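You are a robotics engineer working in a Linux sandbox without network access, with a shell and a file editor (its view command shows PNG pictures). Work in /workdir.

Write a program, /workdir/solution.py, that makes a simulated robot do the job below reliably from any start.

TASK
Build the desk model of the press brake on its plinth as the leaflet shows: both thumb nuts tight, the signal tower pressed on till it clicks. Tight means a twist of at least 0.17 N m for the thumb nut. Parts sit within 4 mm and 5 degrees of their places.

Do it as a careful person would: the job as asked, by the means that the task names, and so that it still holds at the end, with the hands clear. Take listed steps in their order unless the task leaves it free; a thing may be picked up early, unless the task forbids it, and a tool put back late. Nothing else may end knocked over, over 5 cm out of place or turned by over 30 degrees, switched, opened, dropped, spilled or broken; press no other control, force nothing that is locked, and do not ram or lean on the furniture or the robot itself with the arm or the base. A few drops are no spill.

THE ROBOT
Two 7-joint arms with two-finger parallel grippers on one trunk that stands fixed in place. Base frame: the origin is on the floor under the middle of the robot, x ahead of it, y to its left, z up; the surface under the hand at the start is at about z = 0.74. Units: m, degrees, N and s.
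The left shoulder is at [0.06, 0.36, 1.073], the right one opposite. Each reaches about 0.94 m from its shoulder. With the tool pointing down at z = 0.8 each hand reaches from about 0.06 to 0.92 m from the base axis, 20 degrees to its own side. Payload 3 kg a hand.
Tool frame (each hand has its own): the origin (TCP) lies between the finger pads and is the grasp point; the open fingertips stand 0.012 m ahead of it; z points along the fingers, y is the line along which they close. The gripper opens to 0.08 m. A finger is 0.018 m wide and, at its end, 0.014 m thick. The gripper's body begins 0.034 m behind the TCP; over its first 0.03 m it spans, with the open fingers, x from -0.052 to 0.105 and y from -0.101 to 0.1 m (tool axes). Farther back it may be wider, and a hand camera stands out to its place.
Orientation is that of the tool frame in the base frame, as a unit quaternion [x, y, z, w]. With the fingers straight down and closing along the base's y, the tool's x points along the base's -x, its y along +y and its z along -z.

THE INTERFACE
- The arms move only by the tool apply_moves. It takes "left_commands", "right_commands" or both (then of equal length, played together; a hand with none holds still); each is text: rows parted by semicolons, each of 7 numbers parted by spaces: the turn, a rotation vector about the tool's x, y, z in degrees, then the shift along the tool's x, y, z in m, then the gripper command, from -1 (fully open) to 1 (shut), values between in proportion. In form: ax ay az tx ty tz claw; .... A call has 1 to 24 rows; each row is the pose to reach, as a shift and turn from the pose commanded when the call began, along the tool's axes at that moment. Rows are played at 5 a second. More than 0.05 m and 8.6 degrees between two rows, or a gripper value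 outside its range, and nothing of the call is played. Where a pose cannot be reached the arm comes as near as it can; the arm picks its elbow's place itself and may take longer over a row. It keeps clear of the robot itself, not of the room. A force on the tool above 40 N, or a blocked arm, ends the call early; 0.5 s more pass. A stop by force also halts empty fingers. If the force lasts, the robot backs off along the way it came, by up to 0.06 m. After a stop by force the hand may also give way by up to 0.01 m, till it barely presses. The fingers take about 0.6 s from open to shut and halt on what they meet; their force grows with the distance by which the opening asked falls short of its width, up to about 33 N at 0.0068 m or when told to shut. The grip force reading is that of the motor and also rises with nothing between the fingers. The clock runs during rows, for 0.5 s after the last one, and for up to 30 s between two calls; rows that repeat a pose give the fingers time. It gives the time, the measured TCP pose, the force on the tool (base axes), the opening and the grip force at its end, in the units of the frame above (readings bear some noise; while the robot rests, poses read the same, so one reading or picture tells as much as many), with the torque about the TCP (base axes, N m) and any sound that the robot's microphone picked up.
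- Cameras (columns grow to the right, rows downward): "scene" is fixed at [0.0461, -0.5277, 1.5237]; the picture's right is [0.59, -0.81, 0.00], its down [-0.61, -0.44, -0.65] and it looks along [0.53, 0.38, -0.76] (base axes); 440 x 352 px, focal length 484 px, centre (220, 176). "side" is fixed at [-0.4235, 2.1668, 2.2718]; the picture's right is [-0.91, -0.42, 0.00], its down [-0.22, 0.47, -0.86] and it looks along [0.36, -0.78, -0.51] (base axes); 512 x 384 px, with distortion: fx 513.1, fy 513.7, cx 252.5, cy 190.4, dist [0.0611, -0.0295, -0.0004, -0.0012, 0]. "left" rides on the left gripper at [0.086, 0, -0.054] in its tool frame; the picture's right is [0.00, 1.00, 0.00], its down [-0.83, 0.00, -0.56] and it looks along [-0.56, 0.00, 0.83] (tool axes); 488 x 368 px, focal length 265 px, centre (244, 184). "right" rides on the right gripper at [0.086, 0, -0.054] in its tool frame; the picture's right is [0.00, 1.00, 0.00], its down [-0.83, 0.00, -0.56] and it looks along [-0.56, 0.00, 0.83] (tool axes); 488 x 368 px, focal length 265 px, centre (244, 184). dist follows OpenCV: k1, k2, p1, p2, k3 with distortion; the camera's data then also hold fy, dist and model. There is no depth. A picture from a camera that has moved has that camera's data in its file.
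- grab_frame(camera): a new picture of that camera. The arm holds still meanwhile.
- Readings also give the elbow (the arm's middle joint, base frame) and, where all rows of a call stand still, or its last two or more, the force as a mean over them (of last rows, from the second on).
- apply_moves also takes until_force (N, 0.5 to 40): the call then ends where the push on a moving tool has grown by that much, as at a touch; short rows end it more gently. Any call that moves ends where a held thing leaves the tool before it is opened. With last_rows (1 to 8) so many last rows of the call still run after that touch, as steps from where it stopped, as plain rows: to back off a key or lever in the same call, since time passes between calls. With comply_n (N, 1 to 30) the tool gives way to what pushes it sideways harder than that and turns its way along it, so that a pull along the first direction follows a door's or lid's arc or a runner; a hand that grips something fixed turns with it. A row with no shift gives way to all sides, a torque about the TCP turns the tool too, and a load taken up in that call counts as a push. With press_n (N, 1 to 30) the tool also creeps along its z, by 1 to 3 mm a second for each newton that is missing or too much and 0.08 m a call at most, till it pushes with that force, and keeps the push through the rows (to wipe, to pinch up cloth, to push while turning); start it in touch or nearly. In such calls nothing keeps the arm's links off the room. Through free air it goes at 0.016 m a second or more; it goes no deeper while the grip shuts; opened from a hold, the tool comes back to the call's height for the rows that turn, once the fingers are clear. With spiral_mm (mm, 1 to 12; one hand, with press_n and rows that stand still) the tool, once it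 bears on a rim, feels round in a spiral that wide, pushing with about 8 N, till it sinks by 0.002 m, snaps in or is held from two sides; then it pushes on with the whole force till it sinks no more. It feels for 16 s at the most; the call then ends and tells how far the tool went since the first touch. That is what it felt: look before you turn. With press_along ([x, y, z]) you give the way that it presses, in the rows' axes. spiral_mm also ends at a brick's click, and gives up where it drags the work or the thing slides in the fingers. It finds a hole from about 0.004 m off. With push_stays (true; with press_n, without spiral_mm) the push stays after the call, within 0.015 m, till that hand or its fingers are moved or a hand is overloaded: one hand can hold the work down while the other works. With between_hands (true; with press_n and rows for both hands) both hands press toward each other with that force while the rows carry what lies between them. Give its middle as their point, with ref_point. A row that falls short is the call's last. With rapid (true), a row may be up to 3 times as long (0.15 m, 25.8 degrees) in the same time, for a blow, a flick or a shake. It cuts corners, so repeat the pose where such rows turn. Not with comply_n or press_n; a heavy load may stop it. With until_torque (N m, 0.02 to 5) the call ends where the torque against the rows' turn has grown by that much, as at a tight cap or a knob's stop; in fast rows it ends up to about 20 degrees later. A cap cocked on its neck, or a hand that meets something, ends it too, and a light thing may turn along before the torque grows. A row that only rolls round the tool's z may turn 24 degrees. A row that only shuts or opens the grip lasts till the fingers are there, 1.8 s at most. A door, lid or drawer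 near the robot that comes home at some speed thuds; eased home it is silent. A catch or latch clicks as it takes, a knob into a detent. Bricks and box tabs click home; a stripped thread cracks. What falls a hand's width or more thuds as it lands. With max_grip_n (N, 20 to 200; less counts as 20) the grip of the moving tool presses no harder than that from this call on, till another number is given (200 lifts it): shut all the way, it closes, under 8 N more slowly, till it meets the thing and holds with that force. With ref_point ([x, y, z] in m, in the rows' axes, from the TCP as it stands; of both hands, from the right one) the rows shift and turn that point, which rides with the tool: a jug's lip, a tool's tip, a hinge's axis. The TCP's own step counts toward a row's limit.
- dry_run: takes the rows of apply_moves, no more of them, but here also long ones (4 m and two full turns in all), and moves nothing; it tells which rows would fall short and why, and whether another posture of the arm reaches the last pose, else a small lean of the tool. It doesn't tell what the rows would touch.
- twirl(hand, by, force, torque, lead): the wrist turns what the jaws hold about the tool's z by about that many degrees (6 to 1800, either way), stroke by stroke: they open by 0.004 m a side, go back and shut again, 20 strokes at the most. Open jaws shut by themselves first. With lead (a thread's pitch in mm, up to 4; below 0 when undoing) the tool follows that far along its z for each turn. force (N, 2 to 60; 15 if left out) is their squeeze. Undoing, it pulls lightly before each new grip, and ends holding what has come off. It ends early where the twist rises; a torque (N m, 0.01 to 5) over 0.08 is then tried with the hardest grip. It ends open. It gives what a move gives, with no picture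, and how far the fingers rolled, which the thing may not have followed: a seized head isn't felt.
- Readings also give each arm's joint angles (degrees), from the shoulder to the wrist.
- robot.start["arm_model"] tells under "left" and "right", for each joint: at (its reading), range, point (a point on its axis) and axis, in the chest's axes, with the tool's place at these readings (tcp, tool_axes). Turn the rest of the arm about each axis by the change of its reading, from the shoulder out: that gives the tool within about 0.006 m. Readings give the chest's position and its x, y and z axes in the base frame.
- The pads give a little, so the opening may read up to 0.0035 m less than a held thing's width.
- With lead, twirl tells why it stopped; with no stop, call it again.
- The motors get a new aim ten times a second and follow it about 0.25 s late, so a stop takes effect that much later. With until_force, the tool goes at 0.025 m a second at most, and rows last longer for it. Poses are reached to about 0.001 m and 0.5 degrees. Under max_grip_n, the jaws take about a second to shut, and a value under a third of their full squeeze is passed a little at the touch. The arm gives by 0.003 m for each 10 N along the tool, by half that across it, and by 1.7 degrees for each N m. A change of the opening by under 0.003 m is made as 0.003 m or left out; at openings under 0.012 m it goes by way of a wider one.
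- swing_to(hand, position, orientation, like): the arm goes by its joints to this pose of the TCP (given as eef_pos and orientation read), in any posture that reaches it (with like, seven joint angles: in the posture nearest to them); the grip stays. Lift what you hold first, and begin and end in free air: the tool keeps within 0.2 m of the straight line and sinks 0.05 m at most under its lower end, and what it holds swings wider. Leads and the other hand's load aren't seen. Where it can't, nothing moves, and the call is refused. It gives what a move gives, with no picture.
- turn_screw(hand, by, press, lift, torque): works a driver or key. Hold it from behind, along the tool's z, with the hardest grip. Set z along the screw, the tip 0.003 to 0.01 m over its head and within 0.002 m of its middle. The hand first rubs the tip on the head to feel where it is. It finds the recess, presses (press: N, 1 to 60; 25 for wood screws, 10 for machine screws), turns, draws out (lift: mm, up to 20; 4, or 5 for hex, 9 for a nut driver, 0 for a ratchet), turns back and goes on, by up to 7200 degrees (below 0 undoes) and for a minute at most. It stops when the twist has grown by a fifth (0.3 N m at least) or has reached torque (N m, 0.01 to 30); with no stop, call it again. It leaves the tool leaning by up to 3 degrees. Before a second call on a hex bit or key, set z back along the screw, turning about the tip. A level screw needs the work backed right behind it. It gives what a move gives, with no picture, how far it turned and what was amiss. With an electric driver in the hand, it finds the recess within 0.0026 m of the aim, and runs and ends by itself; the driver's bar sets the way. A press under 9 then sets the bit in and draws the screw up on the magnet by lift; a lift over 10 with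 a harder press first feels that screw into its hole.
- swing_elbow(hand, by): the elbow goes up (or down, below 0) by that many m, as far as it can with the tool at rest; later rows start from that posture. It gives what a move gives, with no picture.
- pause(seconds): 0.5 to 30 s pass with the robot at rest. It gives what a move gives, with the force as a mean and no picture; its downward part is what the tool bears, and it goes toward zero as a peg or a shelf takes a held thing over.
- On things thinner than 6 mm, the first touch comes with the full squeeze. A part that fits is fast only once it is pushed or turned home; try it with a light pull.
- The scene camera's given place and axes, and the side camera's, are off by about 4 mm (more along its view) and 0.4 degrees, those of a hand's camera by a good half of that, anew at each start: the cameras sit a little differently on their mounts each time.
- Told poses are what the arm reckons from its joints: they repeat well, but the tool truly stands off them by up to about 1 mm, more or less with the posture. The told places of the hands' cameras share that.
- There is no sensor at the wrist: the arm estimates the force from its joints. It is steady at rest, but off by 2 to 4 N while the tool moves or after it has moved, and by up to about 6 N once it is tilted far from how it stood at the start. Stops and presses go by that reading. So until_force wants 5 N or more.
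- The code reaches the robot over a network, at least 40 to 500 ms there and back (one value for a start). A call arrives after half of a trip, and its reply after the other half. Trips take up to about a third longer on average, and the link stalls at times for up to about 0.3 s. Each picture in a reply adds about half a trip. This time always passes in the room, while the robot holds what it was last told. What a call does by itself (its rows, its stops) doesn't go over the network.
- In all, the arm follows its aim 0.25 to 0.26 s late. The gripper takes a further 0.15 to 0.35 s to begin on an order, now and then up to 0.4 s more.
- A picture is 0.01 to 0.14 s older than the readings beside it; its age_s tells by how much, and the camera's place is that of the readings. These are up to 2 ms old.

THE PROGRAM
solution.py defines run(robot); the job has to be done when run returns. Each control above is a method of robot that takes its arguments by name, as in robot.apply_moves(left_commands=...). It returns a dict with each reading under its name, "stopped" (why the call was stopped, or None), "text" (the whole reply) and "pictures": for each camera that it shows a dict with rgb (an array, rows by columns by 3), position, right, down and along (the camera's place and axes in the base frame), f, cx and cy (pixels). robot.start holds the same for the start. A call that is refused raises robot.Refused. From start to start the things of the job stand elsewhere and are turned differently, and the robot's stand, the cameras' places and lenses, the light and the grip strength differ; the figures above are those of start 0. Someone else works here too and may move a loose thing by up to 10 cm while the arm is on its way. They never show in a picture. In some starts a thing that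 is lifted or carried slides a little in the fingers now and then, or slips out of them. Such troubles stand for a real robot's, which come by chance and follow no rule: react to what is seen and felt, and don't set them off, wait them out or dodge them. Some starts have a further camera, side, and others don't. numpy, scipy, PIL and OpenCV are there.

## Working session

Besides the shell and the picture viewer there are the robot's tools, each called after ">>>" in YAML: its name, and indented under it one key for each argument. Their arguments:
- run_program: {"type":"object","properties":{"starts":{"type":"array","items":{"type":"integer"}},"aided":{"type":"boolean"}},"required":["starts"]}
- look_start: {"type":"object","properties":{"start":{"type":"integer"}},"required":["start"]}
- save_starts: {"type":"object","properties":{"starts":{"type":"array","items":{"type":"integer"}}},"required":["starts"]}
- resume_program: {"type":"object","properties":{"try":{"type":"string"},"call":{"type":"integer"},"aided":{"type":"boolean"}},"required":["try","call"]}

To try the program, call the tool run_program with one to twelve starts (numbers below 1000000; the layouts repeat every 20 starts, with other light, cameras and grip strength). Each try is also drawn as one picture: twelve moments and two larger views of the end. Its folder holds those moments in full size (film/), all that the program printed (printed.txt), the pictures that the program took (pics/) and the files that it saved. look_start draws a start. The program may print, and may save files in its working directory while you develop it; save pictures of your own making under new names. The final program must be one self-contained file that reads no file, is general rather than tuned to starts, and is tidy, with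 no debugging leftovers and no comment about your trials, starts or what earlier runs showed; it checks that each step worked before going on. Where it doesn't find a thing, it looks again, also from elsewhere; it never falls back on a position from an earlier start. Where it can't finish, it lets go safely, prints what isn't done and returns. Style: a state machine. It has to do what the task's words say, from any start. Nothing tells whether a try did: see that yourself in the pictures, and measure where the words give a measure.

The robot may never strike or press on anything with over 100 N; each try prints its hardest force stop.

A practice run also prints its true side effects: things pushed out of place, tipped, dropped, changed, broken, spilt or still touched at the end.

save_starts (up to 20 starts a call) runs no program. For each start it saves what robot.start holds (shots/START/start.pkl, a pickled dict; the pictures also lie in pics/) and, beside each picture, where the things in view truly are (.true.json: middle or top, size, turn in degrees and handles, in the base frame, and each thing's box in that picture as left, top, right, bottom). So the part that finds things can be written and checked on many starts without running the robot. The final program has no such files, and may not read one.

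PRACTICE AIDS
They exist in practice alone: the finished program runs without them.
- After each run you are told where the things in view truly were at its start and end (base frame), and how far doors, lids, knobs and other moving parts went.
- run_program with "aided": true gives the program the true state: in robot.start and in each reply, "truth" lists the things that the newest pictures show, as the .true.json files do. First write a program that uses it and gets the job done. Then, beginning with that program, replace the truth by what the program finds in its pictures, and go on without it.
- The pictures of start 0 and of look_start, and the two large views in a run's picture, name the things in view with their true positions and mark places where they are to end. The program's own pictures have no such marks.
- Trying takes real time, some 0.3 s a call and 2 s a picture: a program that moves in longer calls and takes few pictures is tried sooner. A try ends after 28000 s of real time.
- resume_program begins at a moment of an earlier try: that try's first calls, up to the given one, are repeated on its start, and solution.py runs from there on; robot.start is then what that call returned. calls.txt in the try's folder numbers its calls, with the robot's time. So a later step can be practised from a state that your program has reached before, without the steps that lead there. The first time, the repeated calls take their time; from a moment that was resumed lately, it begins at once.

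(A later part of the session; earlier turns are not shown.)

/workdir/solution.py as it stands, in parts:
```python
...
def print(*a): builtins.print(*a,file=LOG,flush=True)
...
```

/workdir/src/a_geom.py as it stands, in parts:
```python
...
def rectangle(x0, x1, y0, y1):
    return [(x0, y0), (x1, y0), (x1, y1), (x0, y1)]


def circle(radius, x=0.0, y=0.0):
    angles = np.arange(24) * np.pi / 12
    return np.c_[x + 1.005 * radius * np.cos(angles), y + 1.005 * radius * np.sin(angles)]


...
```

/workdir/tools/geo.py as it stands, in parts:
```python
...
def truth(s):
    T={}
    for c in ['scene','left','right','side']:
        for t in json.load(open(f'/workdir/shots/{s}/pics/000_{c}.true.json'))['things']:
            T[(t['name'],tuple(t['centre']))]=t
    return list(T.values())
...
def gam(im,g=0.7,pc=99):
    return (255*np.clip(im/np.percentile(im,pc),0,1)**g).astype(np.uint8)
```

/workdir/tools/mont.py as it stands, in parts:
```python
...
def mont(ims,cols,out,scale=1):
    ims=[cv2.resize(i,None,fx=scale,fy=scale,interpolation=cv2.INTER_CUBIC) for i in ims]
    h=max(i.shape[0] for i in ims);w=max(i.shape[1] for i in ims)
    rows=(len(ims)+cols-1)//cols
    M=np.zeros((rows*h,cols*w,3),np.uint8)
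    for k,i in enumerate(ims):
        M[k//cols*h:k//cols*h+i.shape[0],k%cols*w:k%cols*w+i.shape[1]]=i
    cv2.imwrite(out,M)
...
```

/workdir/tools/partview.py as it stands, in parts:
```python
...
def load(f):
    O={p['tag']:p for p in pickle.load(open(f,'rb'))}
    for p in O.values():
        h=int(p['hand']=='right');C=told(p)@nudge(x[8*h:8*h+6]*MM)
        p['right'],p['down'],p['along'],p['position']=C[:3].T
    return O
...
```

```bash
cd /workdir && cat dev/base0.py dev/kin0.py tools/geo.py tools/mont.py tools/cal0.py tools/partview.py
```

```text
import numpy as np, pickle
from scipy.spatial.transform import Rotation as Rot
CAMP=np.array([0.086,0,-0.054]); 
CAMR=np.array([[0,1,0],[-0.8276,0,-0.5613],[-0.5613,0,0.8276]]).T
def rz(a): return Rot.from_euler('z',a,degrees=True).as_matrix()
def ry(a): return Rot.from_euler('y',a,degrees=True).as_matrix()
def rx(a): return Rot.from_euler('x',a,degrees=True).as_matrix()
def down(yaw,pitch=0):
    return rz(yaw)@ry(-pitch)@np.diag([-1.,1,-1])
class Arm:
    def __init__(s,robot,name):
        s.r=robot;s.n=name;s.last=robot.start;s.claw=-1
    def meas(s): return np.array(s.last[s.n+'_eef_pos']),Rot.from_quat(s.last[s.n+'_orientation']).as_matrix()
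    def go(s,p=None,R=None,claw=None,step=0.04,ang=8,hold=0,**kw):
        p0,R0=s.meas()
        p=p0 if p is None else np.array(p,float);R=R0 if R is None else R
        if claw is not None:s.claw=claw
        rv=Rot.from_matrix(R0.T@R).as_rotvec()
        n=int(max(1,np.ceil(np.linalg.norm(p-p0)/step),np.ceil(np.degrees(np.linalg.norm(rv))/ang)))
        poses=[(p0+(p-p0)*k/n,R0@Rot.from_rotvec(rv*k/n).as_matrix()) for k in range(1,n+1)]+[(p,R)]*hold
        for i in range(0,len(poses),24):
            ch=poses[i:i+24]
            rows=';'.join(' '.join('%.5f'%v for v in [*Rot.from_matrix(R0.T@Q).as_rotvec(degrees=True),*(R0.T@(q-p0)),s.claw]) for q,Q in ch)
            s.last=s.r.apply_moves(**{s.n+'_commands':rows},**kw)
            p0,R0=ch[-1]
            if s.last['stopped']:
                print('stopped',s.last['stopped']);break
            if np.linalg.norm(s.meas()[0]-p0)>0.004:
                print('short',p0,s.meas()[0],[l for l in s.last['text'].split('\n') if not l.startswith(('left_','right_','chest','clock'))]);break
        return s.last
    def shot(s,tag=''):
        r=s.r.grab_frame(camera=s.n);p=dict(r['pictures'][s.n]);p['truth']=r.get('truth');p['tcp'],p['R']=s.meas();p['hand']=s.n;p['tag']=tag
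        p['reading']={k:v for k,v in s.last.items() if k not in('pictures','truth')}
        return p
def cam_pose(target,R,dist,v=0.0):
    d=R@CAMR@np.array([0,v,1.0])
    return np.array(target)-d*dist-R@CAMP
import numpy as np
from scipy.spatial.transform import Rotation as Rot
def axang(a,t):
    K=np.array([[0,-a[2],a[1]],[a[2],0,-a[0]],[-a[1],a[0],0]])
    return np.eye(3)+np.sin(t)*K+(1-np.cos(t))*K@K
class Kin:
    def __init__(s,start,n):
        m=start['arm_model'][n];C=np.array(start['chest axes']).T;c=np.array(start['chest position'])
        s.q0=np.radians(m['at']);s.lim=np.radians(m['range'])
        s.pt=np.array(m['point'])@C.T+c;s.ax=np.array(m['axis'])@C.T;s.ax/=np.linalg.norm(s.ax,axis=1)[:,None]
        s.tcp=C@m['tcp']+c;s.R0=C@np.array(m['tool_axes']).T
    def fk(s,q):
        R=np.eye(3);t=np.zeros(3);P=[];A=[]
        for i in range(7):
            P.append(R@s.pt[i]+t);A.append(R@s.ax[i])
            Q=axang(s.ax[i],q[i]-s.q0[i]);t=t+R@(s.pt[i]-Q@s.pt[i]);R=R@Q
        return R@s.tcp+t,R@s.R0,np.array(P),np.array(A)
    def ik(s,p,R,q,it=60):
        q=np.array(q)
        for _ in range(it):
            x,Q,P,A=s.fk(q);e=np.r_[p-x,0.3*Rot.from_matrix(R@Q.T).as_rotvec()]
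            n=np.linalg.norm(e)
            if n<2e-4:break
            J=np.r_[np.cross(A,x-P).T,0.3*A.T]
            e*=min(1,0.08/n)
            dq=J.T@np.linalg.solve(J@J.T+1e-4*np.eye(6),e)
            bl=((q<=s.lim[:,0]+1e-6)&(dq<0))|((q>=s.lim[:,1]-1e-6)&(dq>0))
            if bl.any():
                J[:,bl]=0;dq=J.T@np.linalg.solve(J@J.T+1e-4*np.eye(6),e)
            q=np.clip(q+dq*min(1,0.3/np.abs(dq).max()),s.lim[:,0],s.lim[:,1])
        return q,n
import numpy as np,pickle,cv2,json
def ray(p,u,v):
    d=p['along']+p['right']*(u-p['cx'])/p['f']+p['down']*(v-p['cy'])/p['f'];return p['position'],d/np.linalg.norm(d)
def onz(p,u,v,z):
    o,d=ray(p,u,v);return o+d*(z-o[2])/d[2]
def tri(rs):
    A=sum(np.eye(3)-np.outer(d,d) for o,d in rs);b=sum((np.eye(3)-np.outer(d,d))@o for o,d in rs);return np.linalg.solve(A,b)
def proj(p,X):
    d=np.asarray(X)-p['position'];z=d@p['along']
    return np.stack([p['cx']+p['f']*(d@p['right'])/z,p['cy']+p['f']*(d@p['down'])/z],-1)
def rect(p,o,ex,ey,xr,yr,res,off=-0.5):
    xs=np.arange(xr[0],xr[1],res);ys=np.arange(yr[1],yr[0],-res)
    X=np.asarray(o)+xs[None,:,None]*np.asarray(ex)+ys[:,None,None]*np.asarray(ey)
    uv=(proj(p,X)+off).astype(np.float32)
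    return cv2.remap(p['rgb'],uv[...,0],uv[...,1],cv2.INTER_CUBIC)
def truth(s):
    T={}
    for c in ['scene','left','right','side']:
        for t in json.load(open(f'/workdir/shots/{s}/pics/000_{c}.true.json'))['things']:
            T[(t['name'],tuple(t['centre']))]=t
    return list(T.values())
def grid(im,xr,yr,res,step=0.01,col=(0,255,255)):
    im=np.ascontiguousarray(im)
    for x in np.arange(np.ceil(xr[0]/step),np.floor(xr[1]/step)+1)*step:
        u=int(round((x-xr[0])/res))
        cv2.putText(im,'%d'%round(x*1000),(u-10,10),0,0.35,col,1)
        for y in np.arange(np.ceil(yr[0]/step),np.floor(yr[1]/step)+1)*step:
            v=int(round((yr[1]-y)/res))
            cv2.line(im,(u-2,v),(u+2,v),col,1);cv2.line(im,(u,v-2),(u,v+2),col,1)
    for y in np.arange(np.ceil(yr[0]/step),np.floor(yr[1]/step)+1)*step:
        cv2.putText(im,'%d'%round(y*1000),(0,int(round((yr[1]-y)/res))+4),0,0.35,col,1)
    return im
def gam(im,g=0.7,pc=99):
    return (255*np.clip(im/np.percentile(im,pc),0,1)**g).astype(np.uint8)
import sys,cv2,numpy as np
def mont(ims,cols,out,scale=1):
    ims=[cv2.resize(i,None,fx=scale,fy=scale,interpolation=cv2.INTER_CUBIC) for i in ims]
    h=max(i.shape[0] for i in ims);w=max(i.shape[1] for i in ims)
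    rows=(len(ims)+cols-1)//cols
    M=np.zeros((rows*h,cols*w,3),np.uint8)
    for k,i in enumerate(ims):
        M[k//cols*h:k//cols*h+i.shape[0],k%cols*w:k%cols*w+i.shape[1]]=i
    cv2.imwrite(out,M)
if __name__=='__main__':
    out,cols,scale=sys.argv[1],int(sys.argv[2]),float(sys.argv[3])
    mont([cv2.imread(f) for f in sys.argv[4:]],cols,out,scale)
import sys;sys.path[:0]=['/workdir/tools','/workdir/dev','/workdir/src']
from geo import *;from a_geom import *
from scipy.optimize import least_squares
np.set_printoptions(precision=3,suppress=True,linewidth=150)
def told(p):
    M=np.array([p['right'],p['down'],p['along']]).T;u,_,v=np.linalg.svd(M);return pose(p['position'],u@v)
def prj(X,f,k=0): 
    x=X[:,:2]/X[:,2:];return f*x*(1+k*(x**2).sum(1,keepdims=True))+[243.5,183.5]
def measure(rgb,uv,n,reach):
    im=cv2.GaussianBlur(rgb.astype(np.float32),(0,0),0.6)
    s=np.arange(-reach-1,reach+1.01,0.25);t=n[:,::-1]*[1,-1]
    pr=0
    for a in(-1,0,1):
        g=(uv[:,None]+a*t[:,None]+s[None,:,None]*n[:,None]).astype(np.float32);pr=pr+cv2.remap(im,g[...,0],g[...,1],cv2.INTER_LINEAR)/3
    from scipy.ndimage import gaussian_filter1d
    G=np.linalg.norm(gaussian_filter1d(pr,2,axis=1,order=1)*4,axis=2)[:,3:-3];s=s[3:-3]
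    pk=(G[:,1:-1]>G[:,:-2])&(G[:,1:-1]>=G[:,2:])
    sc=np.where(pk,G[:,1:-1]*np.exp(-.5*(s[1:-1]/(reach*.6))**2),0);k=sc.argmax(1)+1;i=np.arange(len(k))
    a,b,c=G[i,k-1],G[i,k],G[i,k+1]
    return s[k]+0.25*0.5*(a-c)/(a-2*b+c-1e-9),np.where(sc.max(1)>0,b,0)
def plinth(g):
    w=g[0];return [rectangle(-106,106,-60,60),rectangle(g[1]-w,g[1]+w,g[3],g[4]),rectangle(g[2]-w,g[2]+w,g[3],g[4]),rectangle(g[5],g[6],g[7]-w,g[7]+w),rectangle(g[8],g[9],g[10]-w,g[10]+w),circle(g[11],g[12],g[13]),circle(g[11],g[12],g[14])]
def pts(g):
    P=[];D=[]
    for j,l in enumerate(plinth(g)):
        l=np.array(l)*MM;n=50 if j==0 else (14 if j<5 else 1)
        for a,b in zip(l,np.roll(l,-1,0)):
            m=n if np.linalg.norm(b-a)>.01 else 1
            for k in range(m):P.append([*(a+(b-a)*(k+.5)/m),0]);D.append([*unit(b-a),0])
    return np.array(P),np.array(D)
if __name__=='__main__':
    O=[p for p in pickle.load(open('runs/003_start11/leaf.pkl','rb')) if p['tag'].startswith('plinth')]
    x=np.r_[np.zeros(8),np.zeros(8),np.zeros(12),[2.6,-46,78,-14.3,46.3,-25,57,-32,-5,37,10,6.1,-90,-40,36],np.zeros(6*len(O))]
    def T(x,i):
        p=O[i];h=int(p['hand']=='right');c=x[8*h:8*h+8]
        return inverse(told(p)@nudge(c[:6]*MM))@shift(.597,.01,.758)@nudge(x[43+6*i:49+6*i]*MM)@nudge(x[16+6*h:22+6*h]*MM)@turn('z',-90),264.9+c[6],c[7]*.01
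    for reach,sig in((8,.001),(4,.001),(2,.001),(2,.001),(1.5,.3),(1.5,.3)):
        M=[];P,D=pts(x[28:43])
        for i,p in enumerate(O):
            A,f,k=T(x,i);uv=prj(apply(A,P),f,k);n=unit(prj(apply(A,P+D*1e-4),f,k)-uv)[:,::-1]*[1,-1]
            d,g=measure(p['rgb'],uv,n,reach);ok=(g>4)&(uv>5).all(1)&(uv<[483,255]).all(1)
            M.append((ok,n[ok],(uv+n*d[:,None])[ok]))
        def res(x):
            P,D=pts(x[28:43]);r=[]
            for i,(ok,n,q) in enumerate(M):
                A,f,k=T(x,i);r.append(((prj(apply(A,P[ok]),f,k)-q)*n).sum(1))
            return np.r_[np.concatenate(r),x[:28]*np.r_[[.1]*6,30,30,[.1]*6,30,30,.1,.1,10,.1,.1,.1,.1,.1,10,.1,.1,.1],x[43:]*.3/sig]
        if sig<.01:
            s=least_squares(lambda y:res(np.r_[y,x[43:]]),x[:43],loss='cauchy',f_scale=reach/6,max_nfev=15);x[:43]=s.x
        else:
            s=least_squares(res,x,loss='soft_l1',f_scale=reach/6,max_nfev=15);x=s.x
        print(reach,np.median(np.abs(s.fun))*1.48)
        if reach<=2:print(x[:8],x[8:16],'\n',x[16:22],x[22:28],'\n',x[28:43])
    print(x[43:].reshape(-1,6));np.save('dev/cal11.npy',x)
from cal0 import *;from mont import mont
x=np.load('/workdir/dev/cal11.npy')
def load(f):
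    O={p['tag']:p for p in pickle.load(open(f,'rb'))}
    for p in O.values():
        h=int(p['hand']=='right');C=told(p)@nudge(x[8*h:8*h+6]*MM)
        p['right'],p['down'],p['along'],p['position']=C[:3].T
    return O
def face(p,xr,yr,res,depth,step=0.01,g=0.6):
    hp,H=p['H']
    ax=[H[:,0],H[:,1],-H[:,0],-H[:,1]];n=max(ax,key=lambda a:-a@p['along']);ex=np.cross(-H[:,2],n)
    return grid(gam(rect(p,hp+n*depth,ex,-H[:,2],xr,yr,res),g)[...,::-1],xr,yr,res,step)
```

```bash
cd /workdir && cat solution.py && ls view shots/0 shots/0/pics runs/003_start11 && python -c "
import pickle
s=pickle.load(open('shots/0/start.pkl','rb'))
import pprint
pprint.pprint({k:v for k,v in s.items() if k not in ('pictures','scene','left','right','side')},width=200,compact=True)
print({k:(v if k!='rgb' else v.shape) for k,v in s['pictures']['scene'].items()})
"
```

```text
import numpy as np, pickle
from scipy.spatial.transform import Rotation as Rot
CAMP=np.array([0.086,0,-0.054]); 
CAMR=np.array([[0,1,0],[-0.8276,0,-0.5613],[-0.5613,0,0.8276]]).T
def rz(a): return Rot.from_euler('z',a,degrees=True).as_matrix()
def ry(a): return Rot.from_euler('y',a,degrees=True).as_matrix()
def rx(a): return Rot.from_euler('x',a,degrees=True).as_matrix()
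def down(yaw,pitch=0):
    return rz(yaw)@ry(-pitch)@np.diag([-1.,1,-1])
class Arm:
    def __init__(s,robot,name):
        s.r=robot;s.n=name;s.last=robot.start;s.claw=-1
    def meas(s): return np.array(s.last[s.n+'_eef_pos']),Rot.from_quat(s.last[s.n+'_orientation']).as_matrix()
    def go(s,p=None,R=None,claw=None,step=0.04,ang=8,hold=0,**kw):
        p0,R0=s.meas()
        p=p0 if p is None else np.array(p,float);R=R0 if R is None else R
        if claw is not None:s.claw=claw
        rv=Rot.from_matrix(R0.T@R).as_rotvec()
        n=int(max(1,np.ceil(np.linalg.norm(p-p0)/step),np.ceil(np.degrees(np.linalg.norm(rv))/ang)))
        poses=[(p0+(p-p0)*k/n,R0@Rot.from_rotvec(rv*k/n).as_matrix()) for k in range(1,n+1)]+[(p,R)]*hold
        for i in range(0,len(poses),24):
            ch=poses[i:i+24]
            rows=';'.join(' '.join('%.5f'%v for v in [*Rot.from_matrix(R0.T@Q).as_rotvec(degrees=True),*(R0.T@(q-p0)),s.claw]) for q,Q in ch)
            s.last=s.r.apply_moves(**{s.n+'_commands':rows},**kw)
            p0,R0=ch[-1]
            if s.last['stopped']:
                print('stopped',s.last['stopped']);break
            if np.linalg.norm(s.meas()[0]-p0)>0.004:
                print('short',p0,s.meas()[0],[l for l in s.last['text'].split('\n') if not l.startswith(('left_','right_','chest','clock'))]);break
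        return s.last
    def shot(s,tag=''):
        r=s.r.grab_frame(camera=s.n);p=dict(r['pictures'][s.n]);p['truth']=r.get('truth');p['tcp'],p['R']=s.meas();p['hand']=s.n;p['tag']=tag
        p['reading']={k:v for k,v in s.last.items() if k not in('pictures','truth')}
        return p
def cam_pose(target,R,dist,v=0.0):
    d=R@CAMR@np.array([0,v,1.0])
    return np.array(target)-d*dist-R@CAMP
import builtins
LOG=open('log.txt','w')
def print(*a): builtins.print(*a,file=LOG,flush=True)
def wrap(a,c=0,per=360): return (a-c+per/2)%per-per/2+c
def extra(r): return [l[:200] for l in r['text'].split('\n') if not l.startswith(('left','right','chest','clock','stops so'))]
def run(robot):
    L=Arm(robot,'left');Rr=Arm(robot,'right')
    T0=T=robot.start['truth']
    def ix(n,k=0): return [i for i,t in enumerate(T) if t['name']==n][k]
    seq=[('model back gauge',0,L,0,.3,.008),('model bed',0,L,0,.3,.014),('side frame',0,Rr,90,.3,.022),('side frame',1,Rr,90,.3,.022),('tie bar',0,L,0,.3,.002),('model ram',0,L,0,.3,.004),('top cover',0,Rr,0,-.6,.012),('model die',0,None,0,0,.002),('thumb nut',0,None,0,-.2,-.003),('drive housing',0,None,90,-.3,.004)]
    for n,k,A,dy,op,depth in seq:
        try: i=ix(n,k)
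        except IndexError: continue
        t=T[i]
        if A is None:
            A=L if t['centre'][1]>0 else Rr
            if t['centre'][0]>T0[0]['centre'][0]-0.09: continue
        B=Rr if A is L else L;sg=1 if A is L else -1
        if abs(B.meas()[0][1])<0.32: B.go([0.45,-0.33*sg,1.1],down(0))
        def geo(t):
            return wrap(t['yaw']+dy,10*sg,180),np.array([*t['centre'][:2],t['foot_top_z'][1]-depth])
        def near(T,c): return min([u for u in T if u['name']==n],key=lambda u:np.linalg.norm(np.array(c)-u['centre']),default=None)
        def rep(tag):
            nonlocal T,t
            r=A.last;p,R=A.meas()
            for u in r['truth']:
                d=min([np.linalg.norm(np.array(u['centre'])-v['centre']) for v in T if v['name']==u['name']],default=0)
                if d>0.01 and (u['name']!=n or tag[0]=='a'): print('   MOVED',tag,u['name'],round(d,3))
            T=r['truth'];t=near(T,p if tag[0]!='a' else t['centre']) or t
            if tag[0]!='a':print('  ',tag,r['clock'],np.round(1000*R.T@(t['centre']-p)),t['tilt'],r[A.n+'_opening'],r[A.n+'_grip_force'],extra(r))
        print(n);yaw,g=geo(t)
        for h in (1.0,g[2]+.12,g[2]+.07,g[2]+.03):
            A.go([g[0],g[1],h],down(yaw),claw=op);rep('a%.2f'%(h-g[2]));yaw,g=geo(t)
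        A.go(g+[0,0,.03],down(yaw));A.go(g,down(yaw),step=0.01);rep('a0');A.go(claw=1,hold=3);rep('grip')
        A.go(g+[0,0,.03],down(yaw),step=0.005);rep('up30');A.go([g[0],g[1],1.05],down(yaw));rep('up')
        A.go([0.55,0.02*sg,1.05],down(yaw+30));rep('carry');A.go(hold=10);rep('wait')
        A.go([g[0],g[1],1.05],down(yaw));rep('back');A.go(g+[0,0,.03],down(yaw),until_force=None if 0 else 30) if 0 else A.go(g+[0,0,.03],down(yaw));rep('down')
        A.go(g,down(yaw),step=0.005,until_force=10);rep('in')
        A.go(claw=op,hold=3);A.go([g[0],g[1],1.0],down(yaw));T=A.last['truth']
    pl=T[0];A=L;Rr.go([0.45,-0.33,1.1],down(0));yaw=wrap(pl['yaw']+90,0,180)
    if pl['centre'][0]<0.72:
        g=np.array([*pl['centre'][:2],0.77]);A.go(g+[0,0,.25],down(yaw),claw=-.8);A.go(g+[0,0,.01],down(yaw));A.go(g-[0,0,.005],down(yaw),step=.003,until_force=8)
        v=int(pl['centre'][0]*1000)%4;F=[10,18,10,18][v];st=[.001,.001,.003,.003][v]
        for k in range(3):
            r=A.go(A.meas()[0]+[-.012,0,0],down(yaw+3*(k+1)),step=st,press_n=F);print('DRAG',F,st,r['left_eef_pos'],r['left_force'],r['truth'][0]['centre'],r['truth'][0]['yaw'],pl['centre'],pl['yaw'],extra(r))
        A.go(A.meas()[0]+[0,0,.2])
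runs/003_start11:
calls.txt
film
film.png
leaf.pkl
pics
printed.txt
solution.py

shots/0:
pics
start.pkl

shots/0/pics:
000_left.json
000_left.png
000_left.true.json
000_right.json
000_right.png
000_right.true.json
000_scene.json
000_scene.png
000_scene.true.json
000_side.json
000_side.png
000_side.true.json

view:
a.png
b.png
leaf1.png
leaf2.png
{'arm_model': {'left': {'at': [8.8, 11.39, 5.09, 113.6, -1.22, 55.06, 14.49],
                        'axis': [[0.0, 0.0, -1.0], [0.153, 0.9882, 0.0], [-0.1951, 0.0302, -0.9803], [0.2383, 0.971, -0.0175], [-0.7937, 0.2051, 0.5727], [0.2501, 0.9682, -0.0001],
                                 [0.0, 0.0001, 1.0]],
                        'point': [[0.06, 0.36, 0.0], [0.06, 0.36, 0.0], [0.1217, 0.3505, 0.3098], [0.2002, 0.3309, 0.2936], [0.5511, 0.242, 0.1413], [0.5511, 0.242, 0.1413], [0.6363, 0.22, 0.0343]],
                        'range': [[-164.0, 164.0], [-99.0, 99.0], [-164.0, 164.0], [6.0, 174.0], [-164.0, 164.0], [-33.0, 179.0], [-209.0, 119.0]],
                        'slides': [False, False, False, False, False, False, False],
                        'tcp': [0.6363, 0.22, -0.0657],
                        'tool_axes': [[-1.0, 0.0, 0.0], [0.0, 1.0, -0.0001], [0.0, -0.0001, -1.0]]},
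               'right': {'at': [5.58, -23.34, 6.87, 140.46, 3.0, 62.68, 10.43],
                         'axis': [[0.0, 0.0, 1.0], [-0.0973, 0.9953, 0.0], [-0.3942, -0.0385, 0.9182], [-0.206, 0.9774, -0.0474], [0.8742, 0.162, -0.4577], [-0.1827, 0.9832, -0.001],
                                  [0.0017, -0.0007, -1.0]],
                         'point': [[0.06, -0.36, 0.0], [0.06, -0.36, 0.0], [-0.0646, -0.3722, 0.2902], [0.0093, -0.355, 0.3226], [0.3813, -0.2816, 0.2201], [0.3813, -0.2816, 0.2201],
                                   [0.468, -0.2656, 0.1132]],
                         'range': [[-164.0, 164.0], [-99.0, 99.0], [-164.0, 164.0], [6.0, 174.0], [-164.0, 164.0], [-33.0, 179.0], [-209.0, 119.0]],
                         'slides': [False, False, False, False, False, False, False],
                         'tcp': [0.4681, -0.2657, 0.0132],
                         'tool_axes': [[-1.0, -0.0016, -0.0017], [-0.0016, 1.0, -0.0007], [0.0017, -0.0007, -1.0]]}},
 'chest axes': [[1.0, 0.0, 0.0], [0.0, 1.0, 0.0], [0.0, 0.0, 1.0]],
 'chest position': [-0.0001, -0.0002, 1.0729],
 'clock': 0.0,
 'left_eef_pos': [0.6363, 0.2199, 1.0074],
 'left_elbow': [0.2, 0.3311, 1.3671],
 'left_force': [0.0, 0.0, 0.0],
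 'left_grip_force': 0.0,
 'left_joint angles': [8.8, 11.4, 5.1, 113.6, -1.2, 55.1, 14.5],
 'left_moment': [0.0, 0.0, 0.0],
 'left_opening': 0.08,
 'left_orientation': [0.0, 1.0, 0.0, 0.0],
 'right_eef_pos': [0.4682, -0.2655, 1.0863],
 'right_elbow': [0.0089, -0.3551, 1.3959],
 'right_force': [0.0, 0.0, 0.0],
 'right_grip_force': 0.0,
 'right_joint angles': [5.6, -23.3, 6.9, 140.5, 3.0, 62.7, 10.4],
 'right_moment': [0.0, 0.0, 0.0],
 'right_opening': 0.08,
 'right_orientation': [-0.001, 1.0, 0.0, 0.001],
 'stopped': None,
 'text': 'clock: 0.0\n'
         'left_eef_pos: [0.6363, 0.2199, 1.0074]\n'
         'left_orientation: [0.0, 1.0, 0.0, 0.0]\n'
         'left_force: [0.0, 0.0, 0.0]\n'
         'left_moment: [0.0, 0.0, 0.0]\n'
         'left_opening: 0.08\n'
         'left_grip_force: 0.0\n'
         'left_joint angles: [8.8, 11.4, 5.1, 113.6, -1.2, 55.1, 14.5]\n'
         'left_elbow: [0.2, 0.3311, 1.3671]\n'
         'right_eef_pos: [0.4682, -0.2655, 1.0863]\n'
         'right_orientation: [-0.001, 1.0, 0.0, 0.001]\n'
         'right_force: [0.0, 0.0, 0.0]\n'
         'right_moment: [0.0, 0.0, 0.0]\n'
         'right_opening: 0.08\n'
         'right_grip_force: 0.0\n'
         'right_joint angles: [5.6, -23.3, 6.9, 140.5, 3.0, 62.7, 10.4]\n'
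         'right_elbow: [0.0089, -0.3551, 1.3959]\n'
         'chest position: [-0.0001, -0.0002, 1.0729]\n'
         'chest axes: [[1.0, 0.0, 0.0], [0.0, 1.0, 0.0], [0.0, 0.0, 1.0]]'}
{'position': array([ 0.0461, -0.5277,  1.5237]), 'right': array([ 0.5864, -0.81  ,  0.    ]), 'down': array([-0.6138, -0.4443, -0.6526]), 'along': array([ 0.5286,  0.3827, -0.7577]), 'f': 483.6, 'cx': 220.0, 'cy': 176.0, 'age_s': 0.11, 'rgb': (352, 440, 3)}
```

View /workdir/start0/pics/000_scene.png

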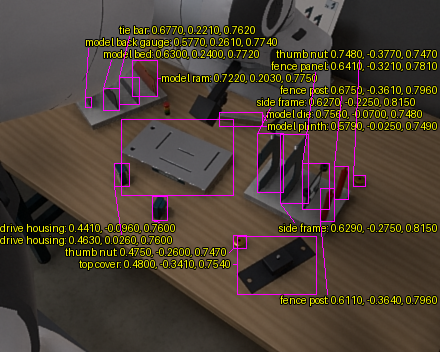

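```bash
cd /workdir && cat > tools/layouts.py <<'E'
import sys;sys.path[:0]=['/workdir/tools']
from geo import *;from mont import mont
ims=[]
for s in range(20):
    im=np.full((330,480,3),255,np.uint8);k=400
    P=lambda x,y:(int(240-y*k),int(330-(x-0.25)*k))
    for sy in(.36,-.36):cv2.circle(im,P(.06,sy),int(.8*k),(200,200,200))
    for t in truth(s):
        c=np.array(t['centre'][:2]);a=np.radians(t['yaw']);R=np.array([[np.cos(a),-np.sin(a)],[np.sin(a),np.cos(a)]]);h=np.array(t['size'][:2])/2
        pts=np.array([P(*(c+R@(h*q))) for q in[(1,1),(1,-1),(-1,-1),(-1,1)]])
        col={'thumb nut':(0,160,220),'drive housing':(160,140,0),'model die':(200,0,200),'fence post':(0,0,255),'model ram':(0,100,255),'side frame':(160,140,0)}.get(t['name'],(0,0,0))
        cv2.polylines(im,[pts],True,col)
        if t['name']=='model plinth':cv2.line(im,tuple(pts[1].tolist()),tuple(pts[2].tolist()),(160,140,0),3);cv2.circle(im,P(*(c+R@[-.09,0])),3,(0,0,255))
    cv2.putText(im,str(s),(5,20),0,.6,(0,0,0));cv2.rectangle(im,(0,0),(479,329),(0,0,0));ims.append(im)
mont(ims,4,'view/a.png')
E
python tools/layouts.py; python tools/mont.py view/b.png 4 0.9 shots/{0,1,2,3,4,5}/pics/000_{left,right}.png
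```

```text
(no output)
```

View /workdir/view/a.png

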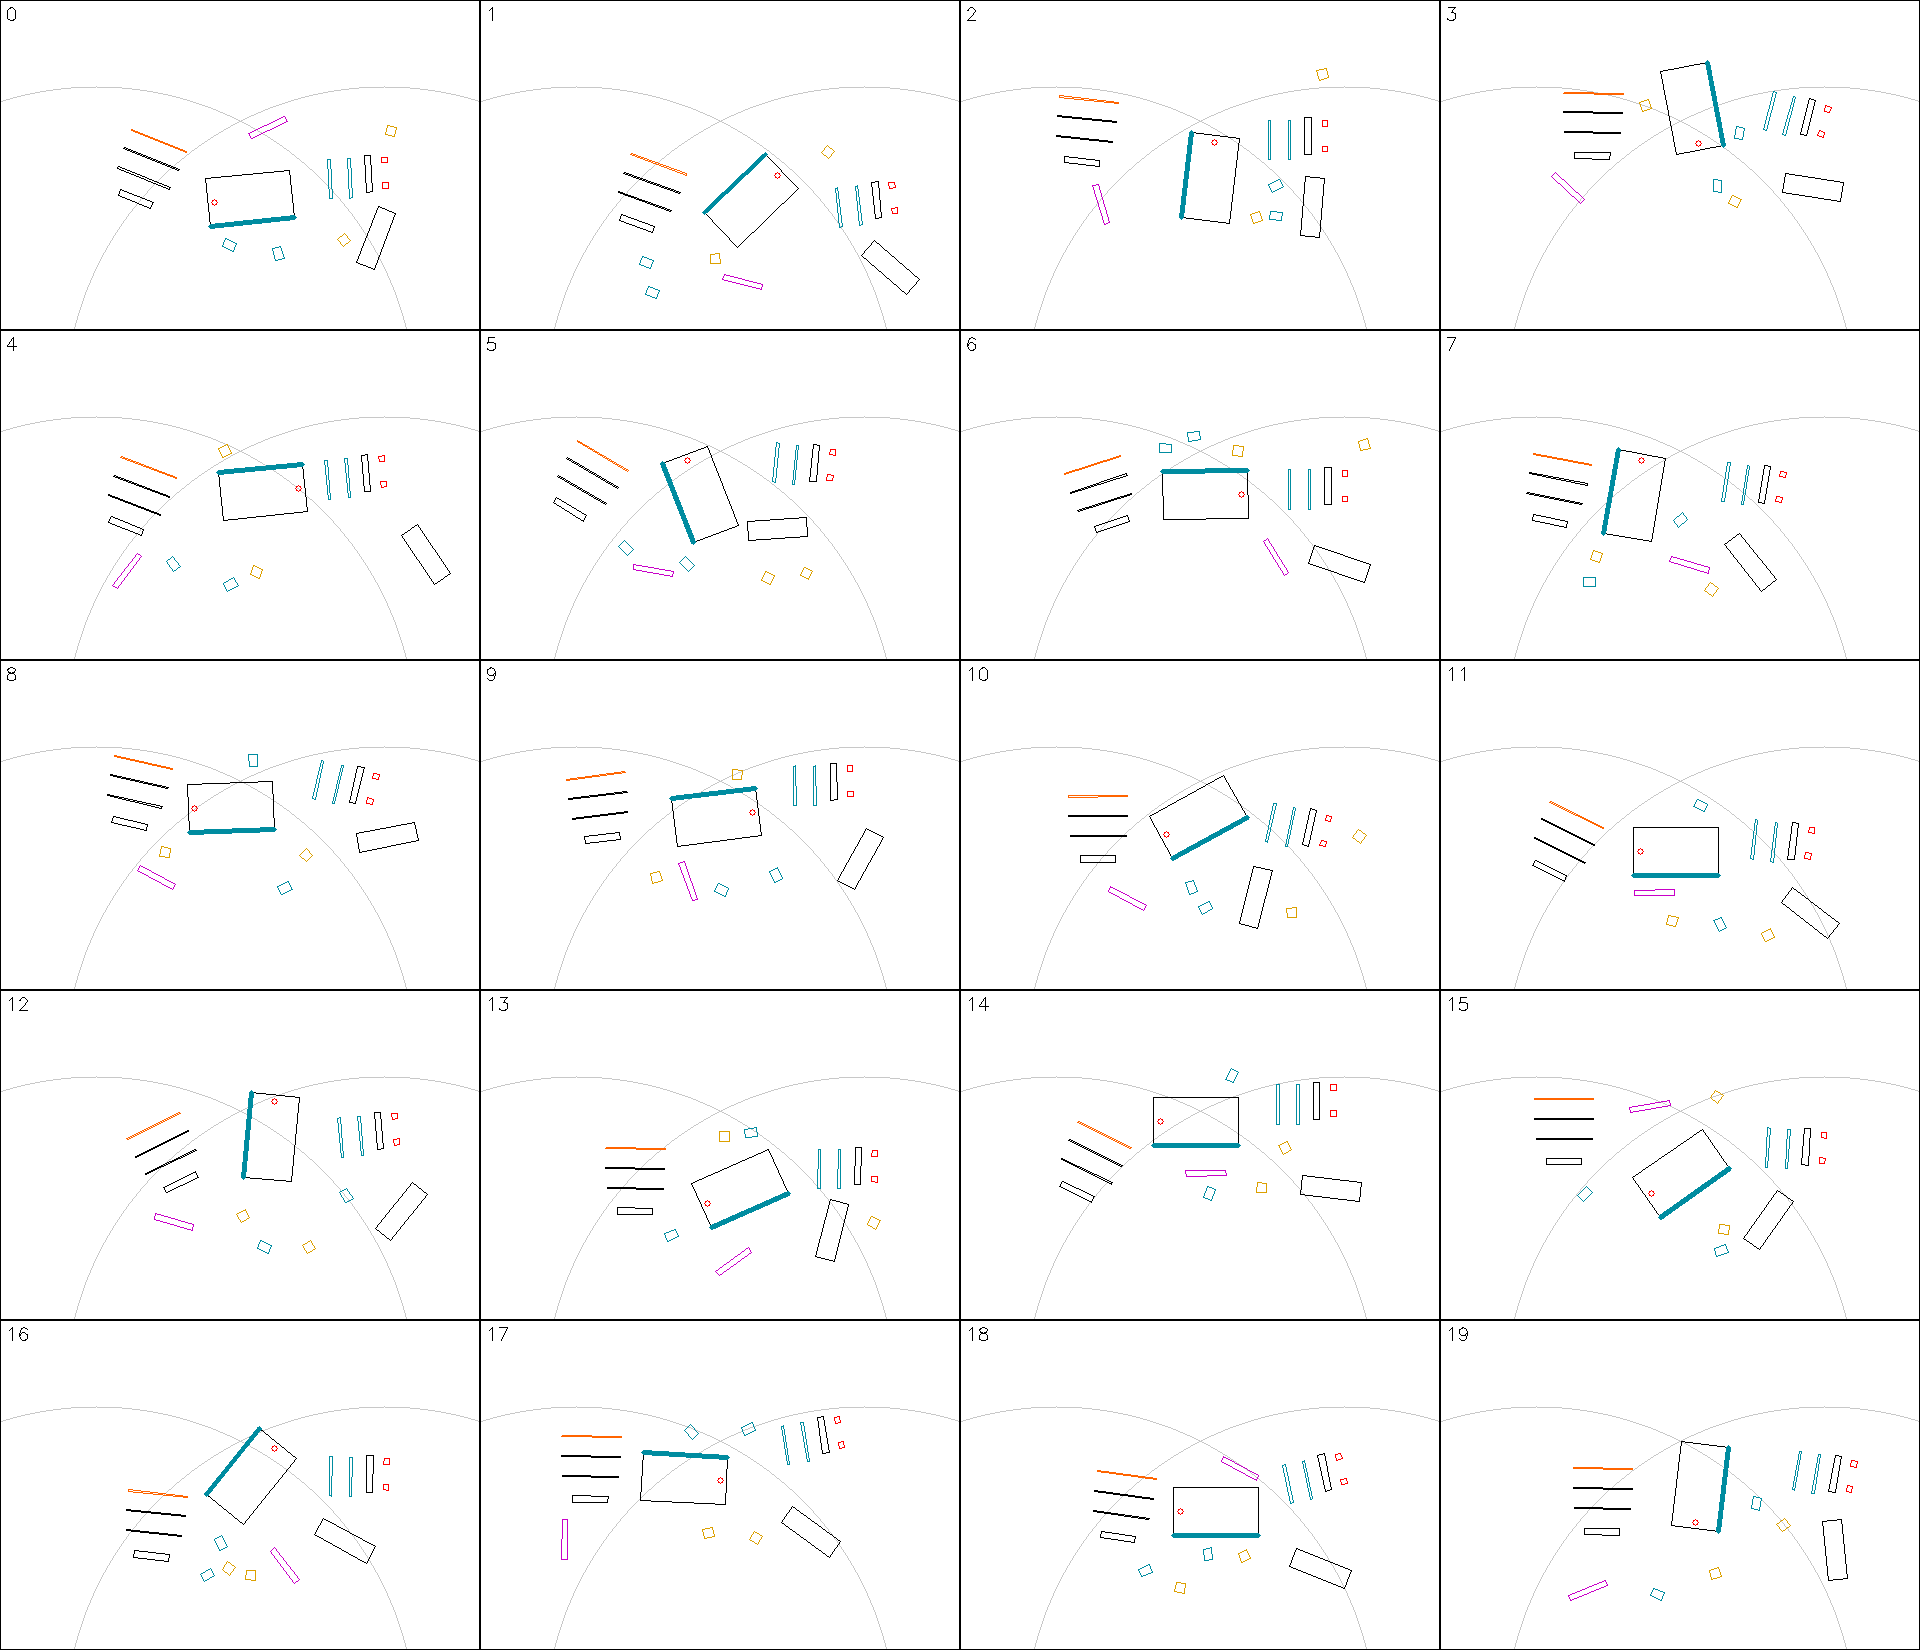

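View /workdir/view/b.png

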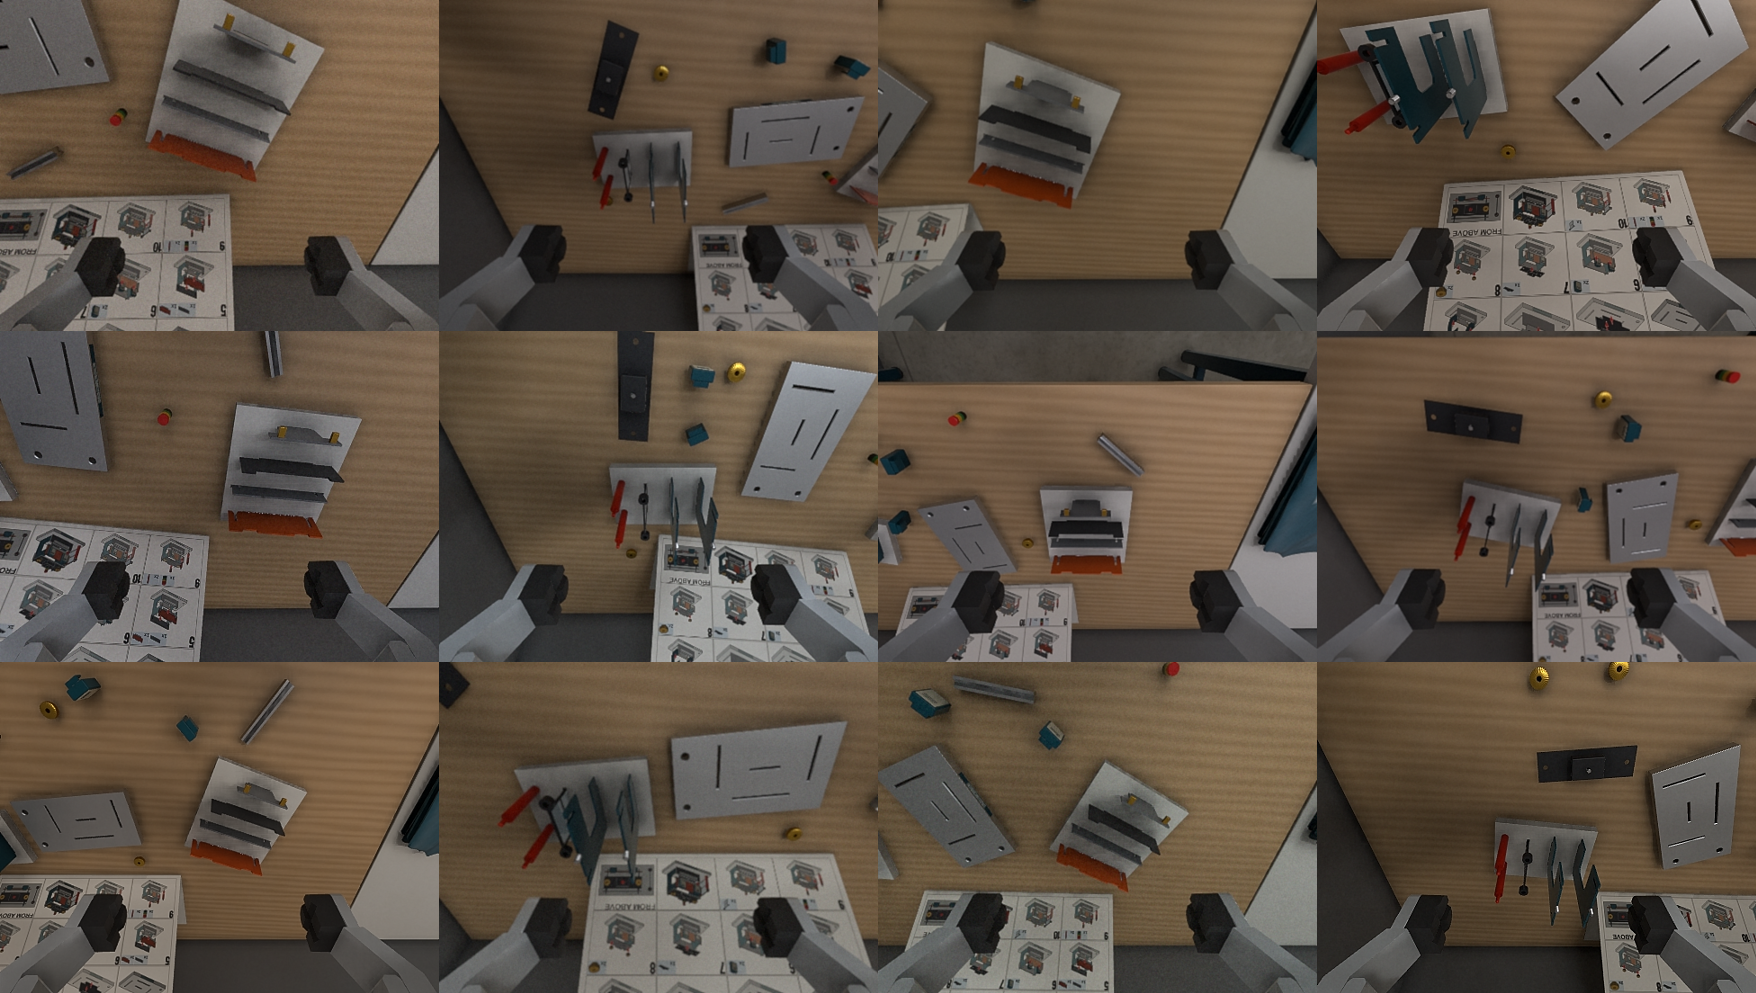

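View /workdir/view/leaf1.png

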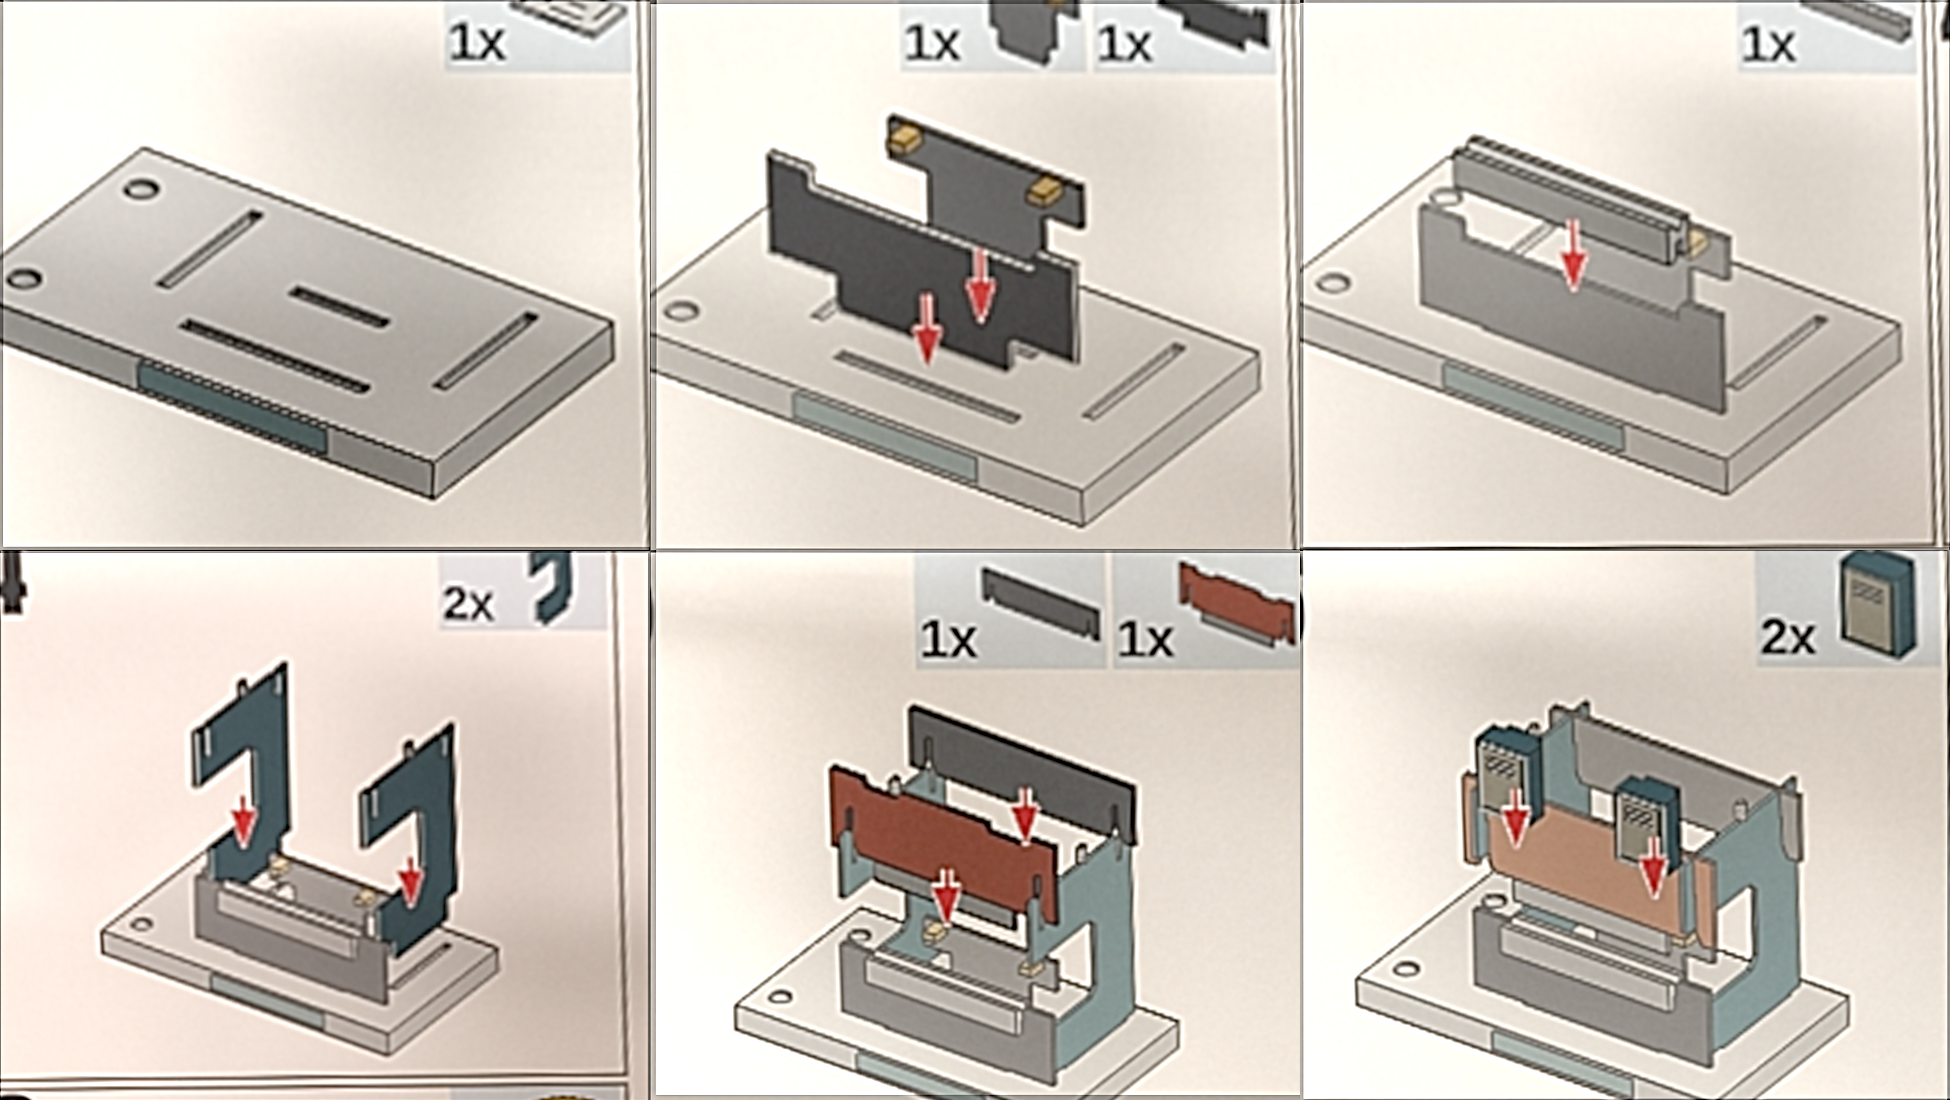

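```bash
cd /workdir && python -c "
import pickle,sys
sys.path[:0]=['tools']
from mont import mont
from geo import *
for f in ['runs/003_start11/leaf.pkl','runs/004_start11/parts.pkl','runs/005_start11/parts.pkl','runs/006_start11/parts.pkl']:
    O=pickle.load(open(f,'rb'));print(f,[p['tag'] for p in O])
ims=[]
for f in ['runs/005_start11/parts.pkl','runs/006_start11/parts.pkl']:
  for p in pickle.load(open(f,'rb')):
    im=np.ascontiguousarray(gam(p['rgb'])[...,::-1]);cv2.putText(im,f[5:8]+p['tag'],(5,25),0,.9,(0,255,255),2);ims.append(im)
mont(ims,8,'view/a.png',0.5)
"; ls runs/006_start31 runs/007_start11
```

```text
runs/003_start11/leaf.pkl ['plinth', 'plinth', 'plinth', 'plinth', 'plinth', 'plinthc', 'plinthc', 'plinthc', 'leaf1', 'leaf1', 'leaf1', 'leaf2', 'leaf2', 'leaf2', 'leaf3', 'leaf3', 'leaf3', 'leaf7', 'leaf7', 'leaf7', 'leaf6', 'leaf6', 'leaf6', 'leaf5', 'leaf5', 'leaf5', 'leaf9', 'leaf9', 'leaf9', 'leaf10', 'leaf10', 'leaf10', 'leaf11', 'leaf11', 'leaf11', 'plinth', 'plinth', 'plinth', 'plinth', 'plinth', 'leaf4', 'leaf4', 'leaf4', 'leaf8', 'leaf8', 'leaf8', 'leaf12', 'leaf12', 'leaf12']
runs/004_start11/parts.pkl ['towerlook', 'own0_16', 'own_16', '16_0_a', '16_0_u', '16_-90_a', '16_-90_u', '16_-180_a', 'own0_2', 'own_2', '2_0_a', '2_0_u', '2_-90_a', '2_-90_u', '2_-180_a', 'own0_3', 'own_3', '3_0_a', '3_0_b', '3_-90_a', '3_-180_a', 'own0_1', 'own_1', '1_0_a', '1_0_b', '1_-180_a', 'own0_6', 'own_6', '6_0_a', '6_0_b', '6_-180_a', 'own0_7', 'own_7', '7_0_a', '7_0_b', '7_-180_a', 'own0_4', 'own_4', '4_0_a', '4_0_b', '4_180_a', 'own0_13', 'own_13', '13_0_a', '13_0_b', '13_90_a', '13_180_a', 'own0_11', 'own_11', '11_0_a', '11_0_b', '11_180_a', 'own0_8', 'own_8', '8_0_a', '8_0_u', '8_90_a', '8_90_u', '8_180_a', 'own0_10', 'own_10', '10_0_a', '10_0_u', '10_90_a',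 '10_90_u', '10_180_a', 'own0_15', 'own_15', '15_0_a', '15_0_u', '15_90_a', '15_90_u', '15_180_a']
runs/005_start11/parts.pkl ['ins4', 'ins5', 'own0_2', 'own_2', '2_0_a', '2_0_u', '2_-90_a', '2_-90_u', 'own0_13', 'own_13', '13_0_a', '13_0_u', '13_90_a', '13_90_u', 'own0_8', 'own_8', '8_0_a', '8_0_u', '8_90_a', '8_90_u', '8_-90_a', '8_-90_u']
runs/006_start11/parts.pkl ['own0_2', 'own_2', '2_0_a', '2_0_u', '2_-90_a', '2_-90_u']
runs/006_start31:
calls.txt
film
film.png
parts.pkl
pics
printed.txt
solution.py

runs/007_start11:
calls.txt
film
film.png
pics
printed.txt
solution.py
```

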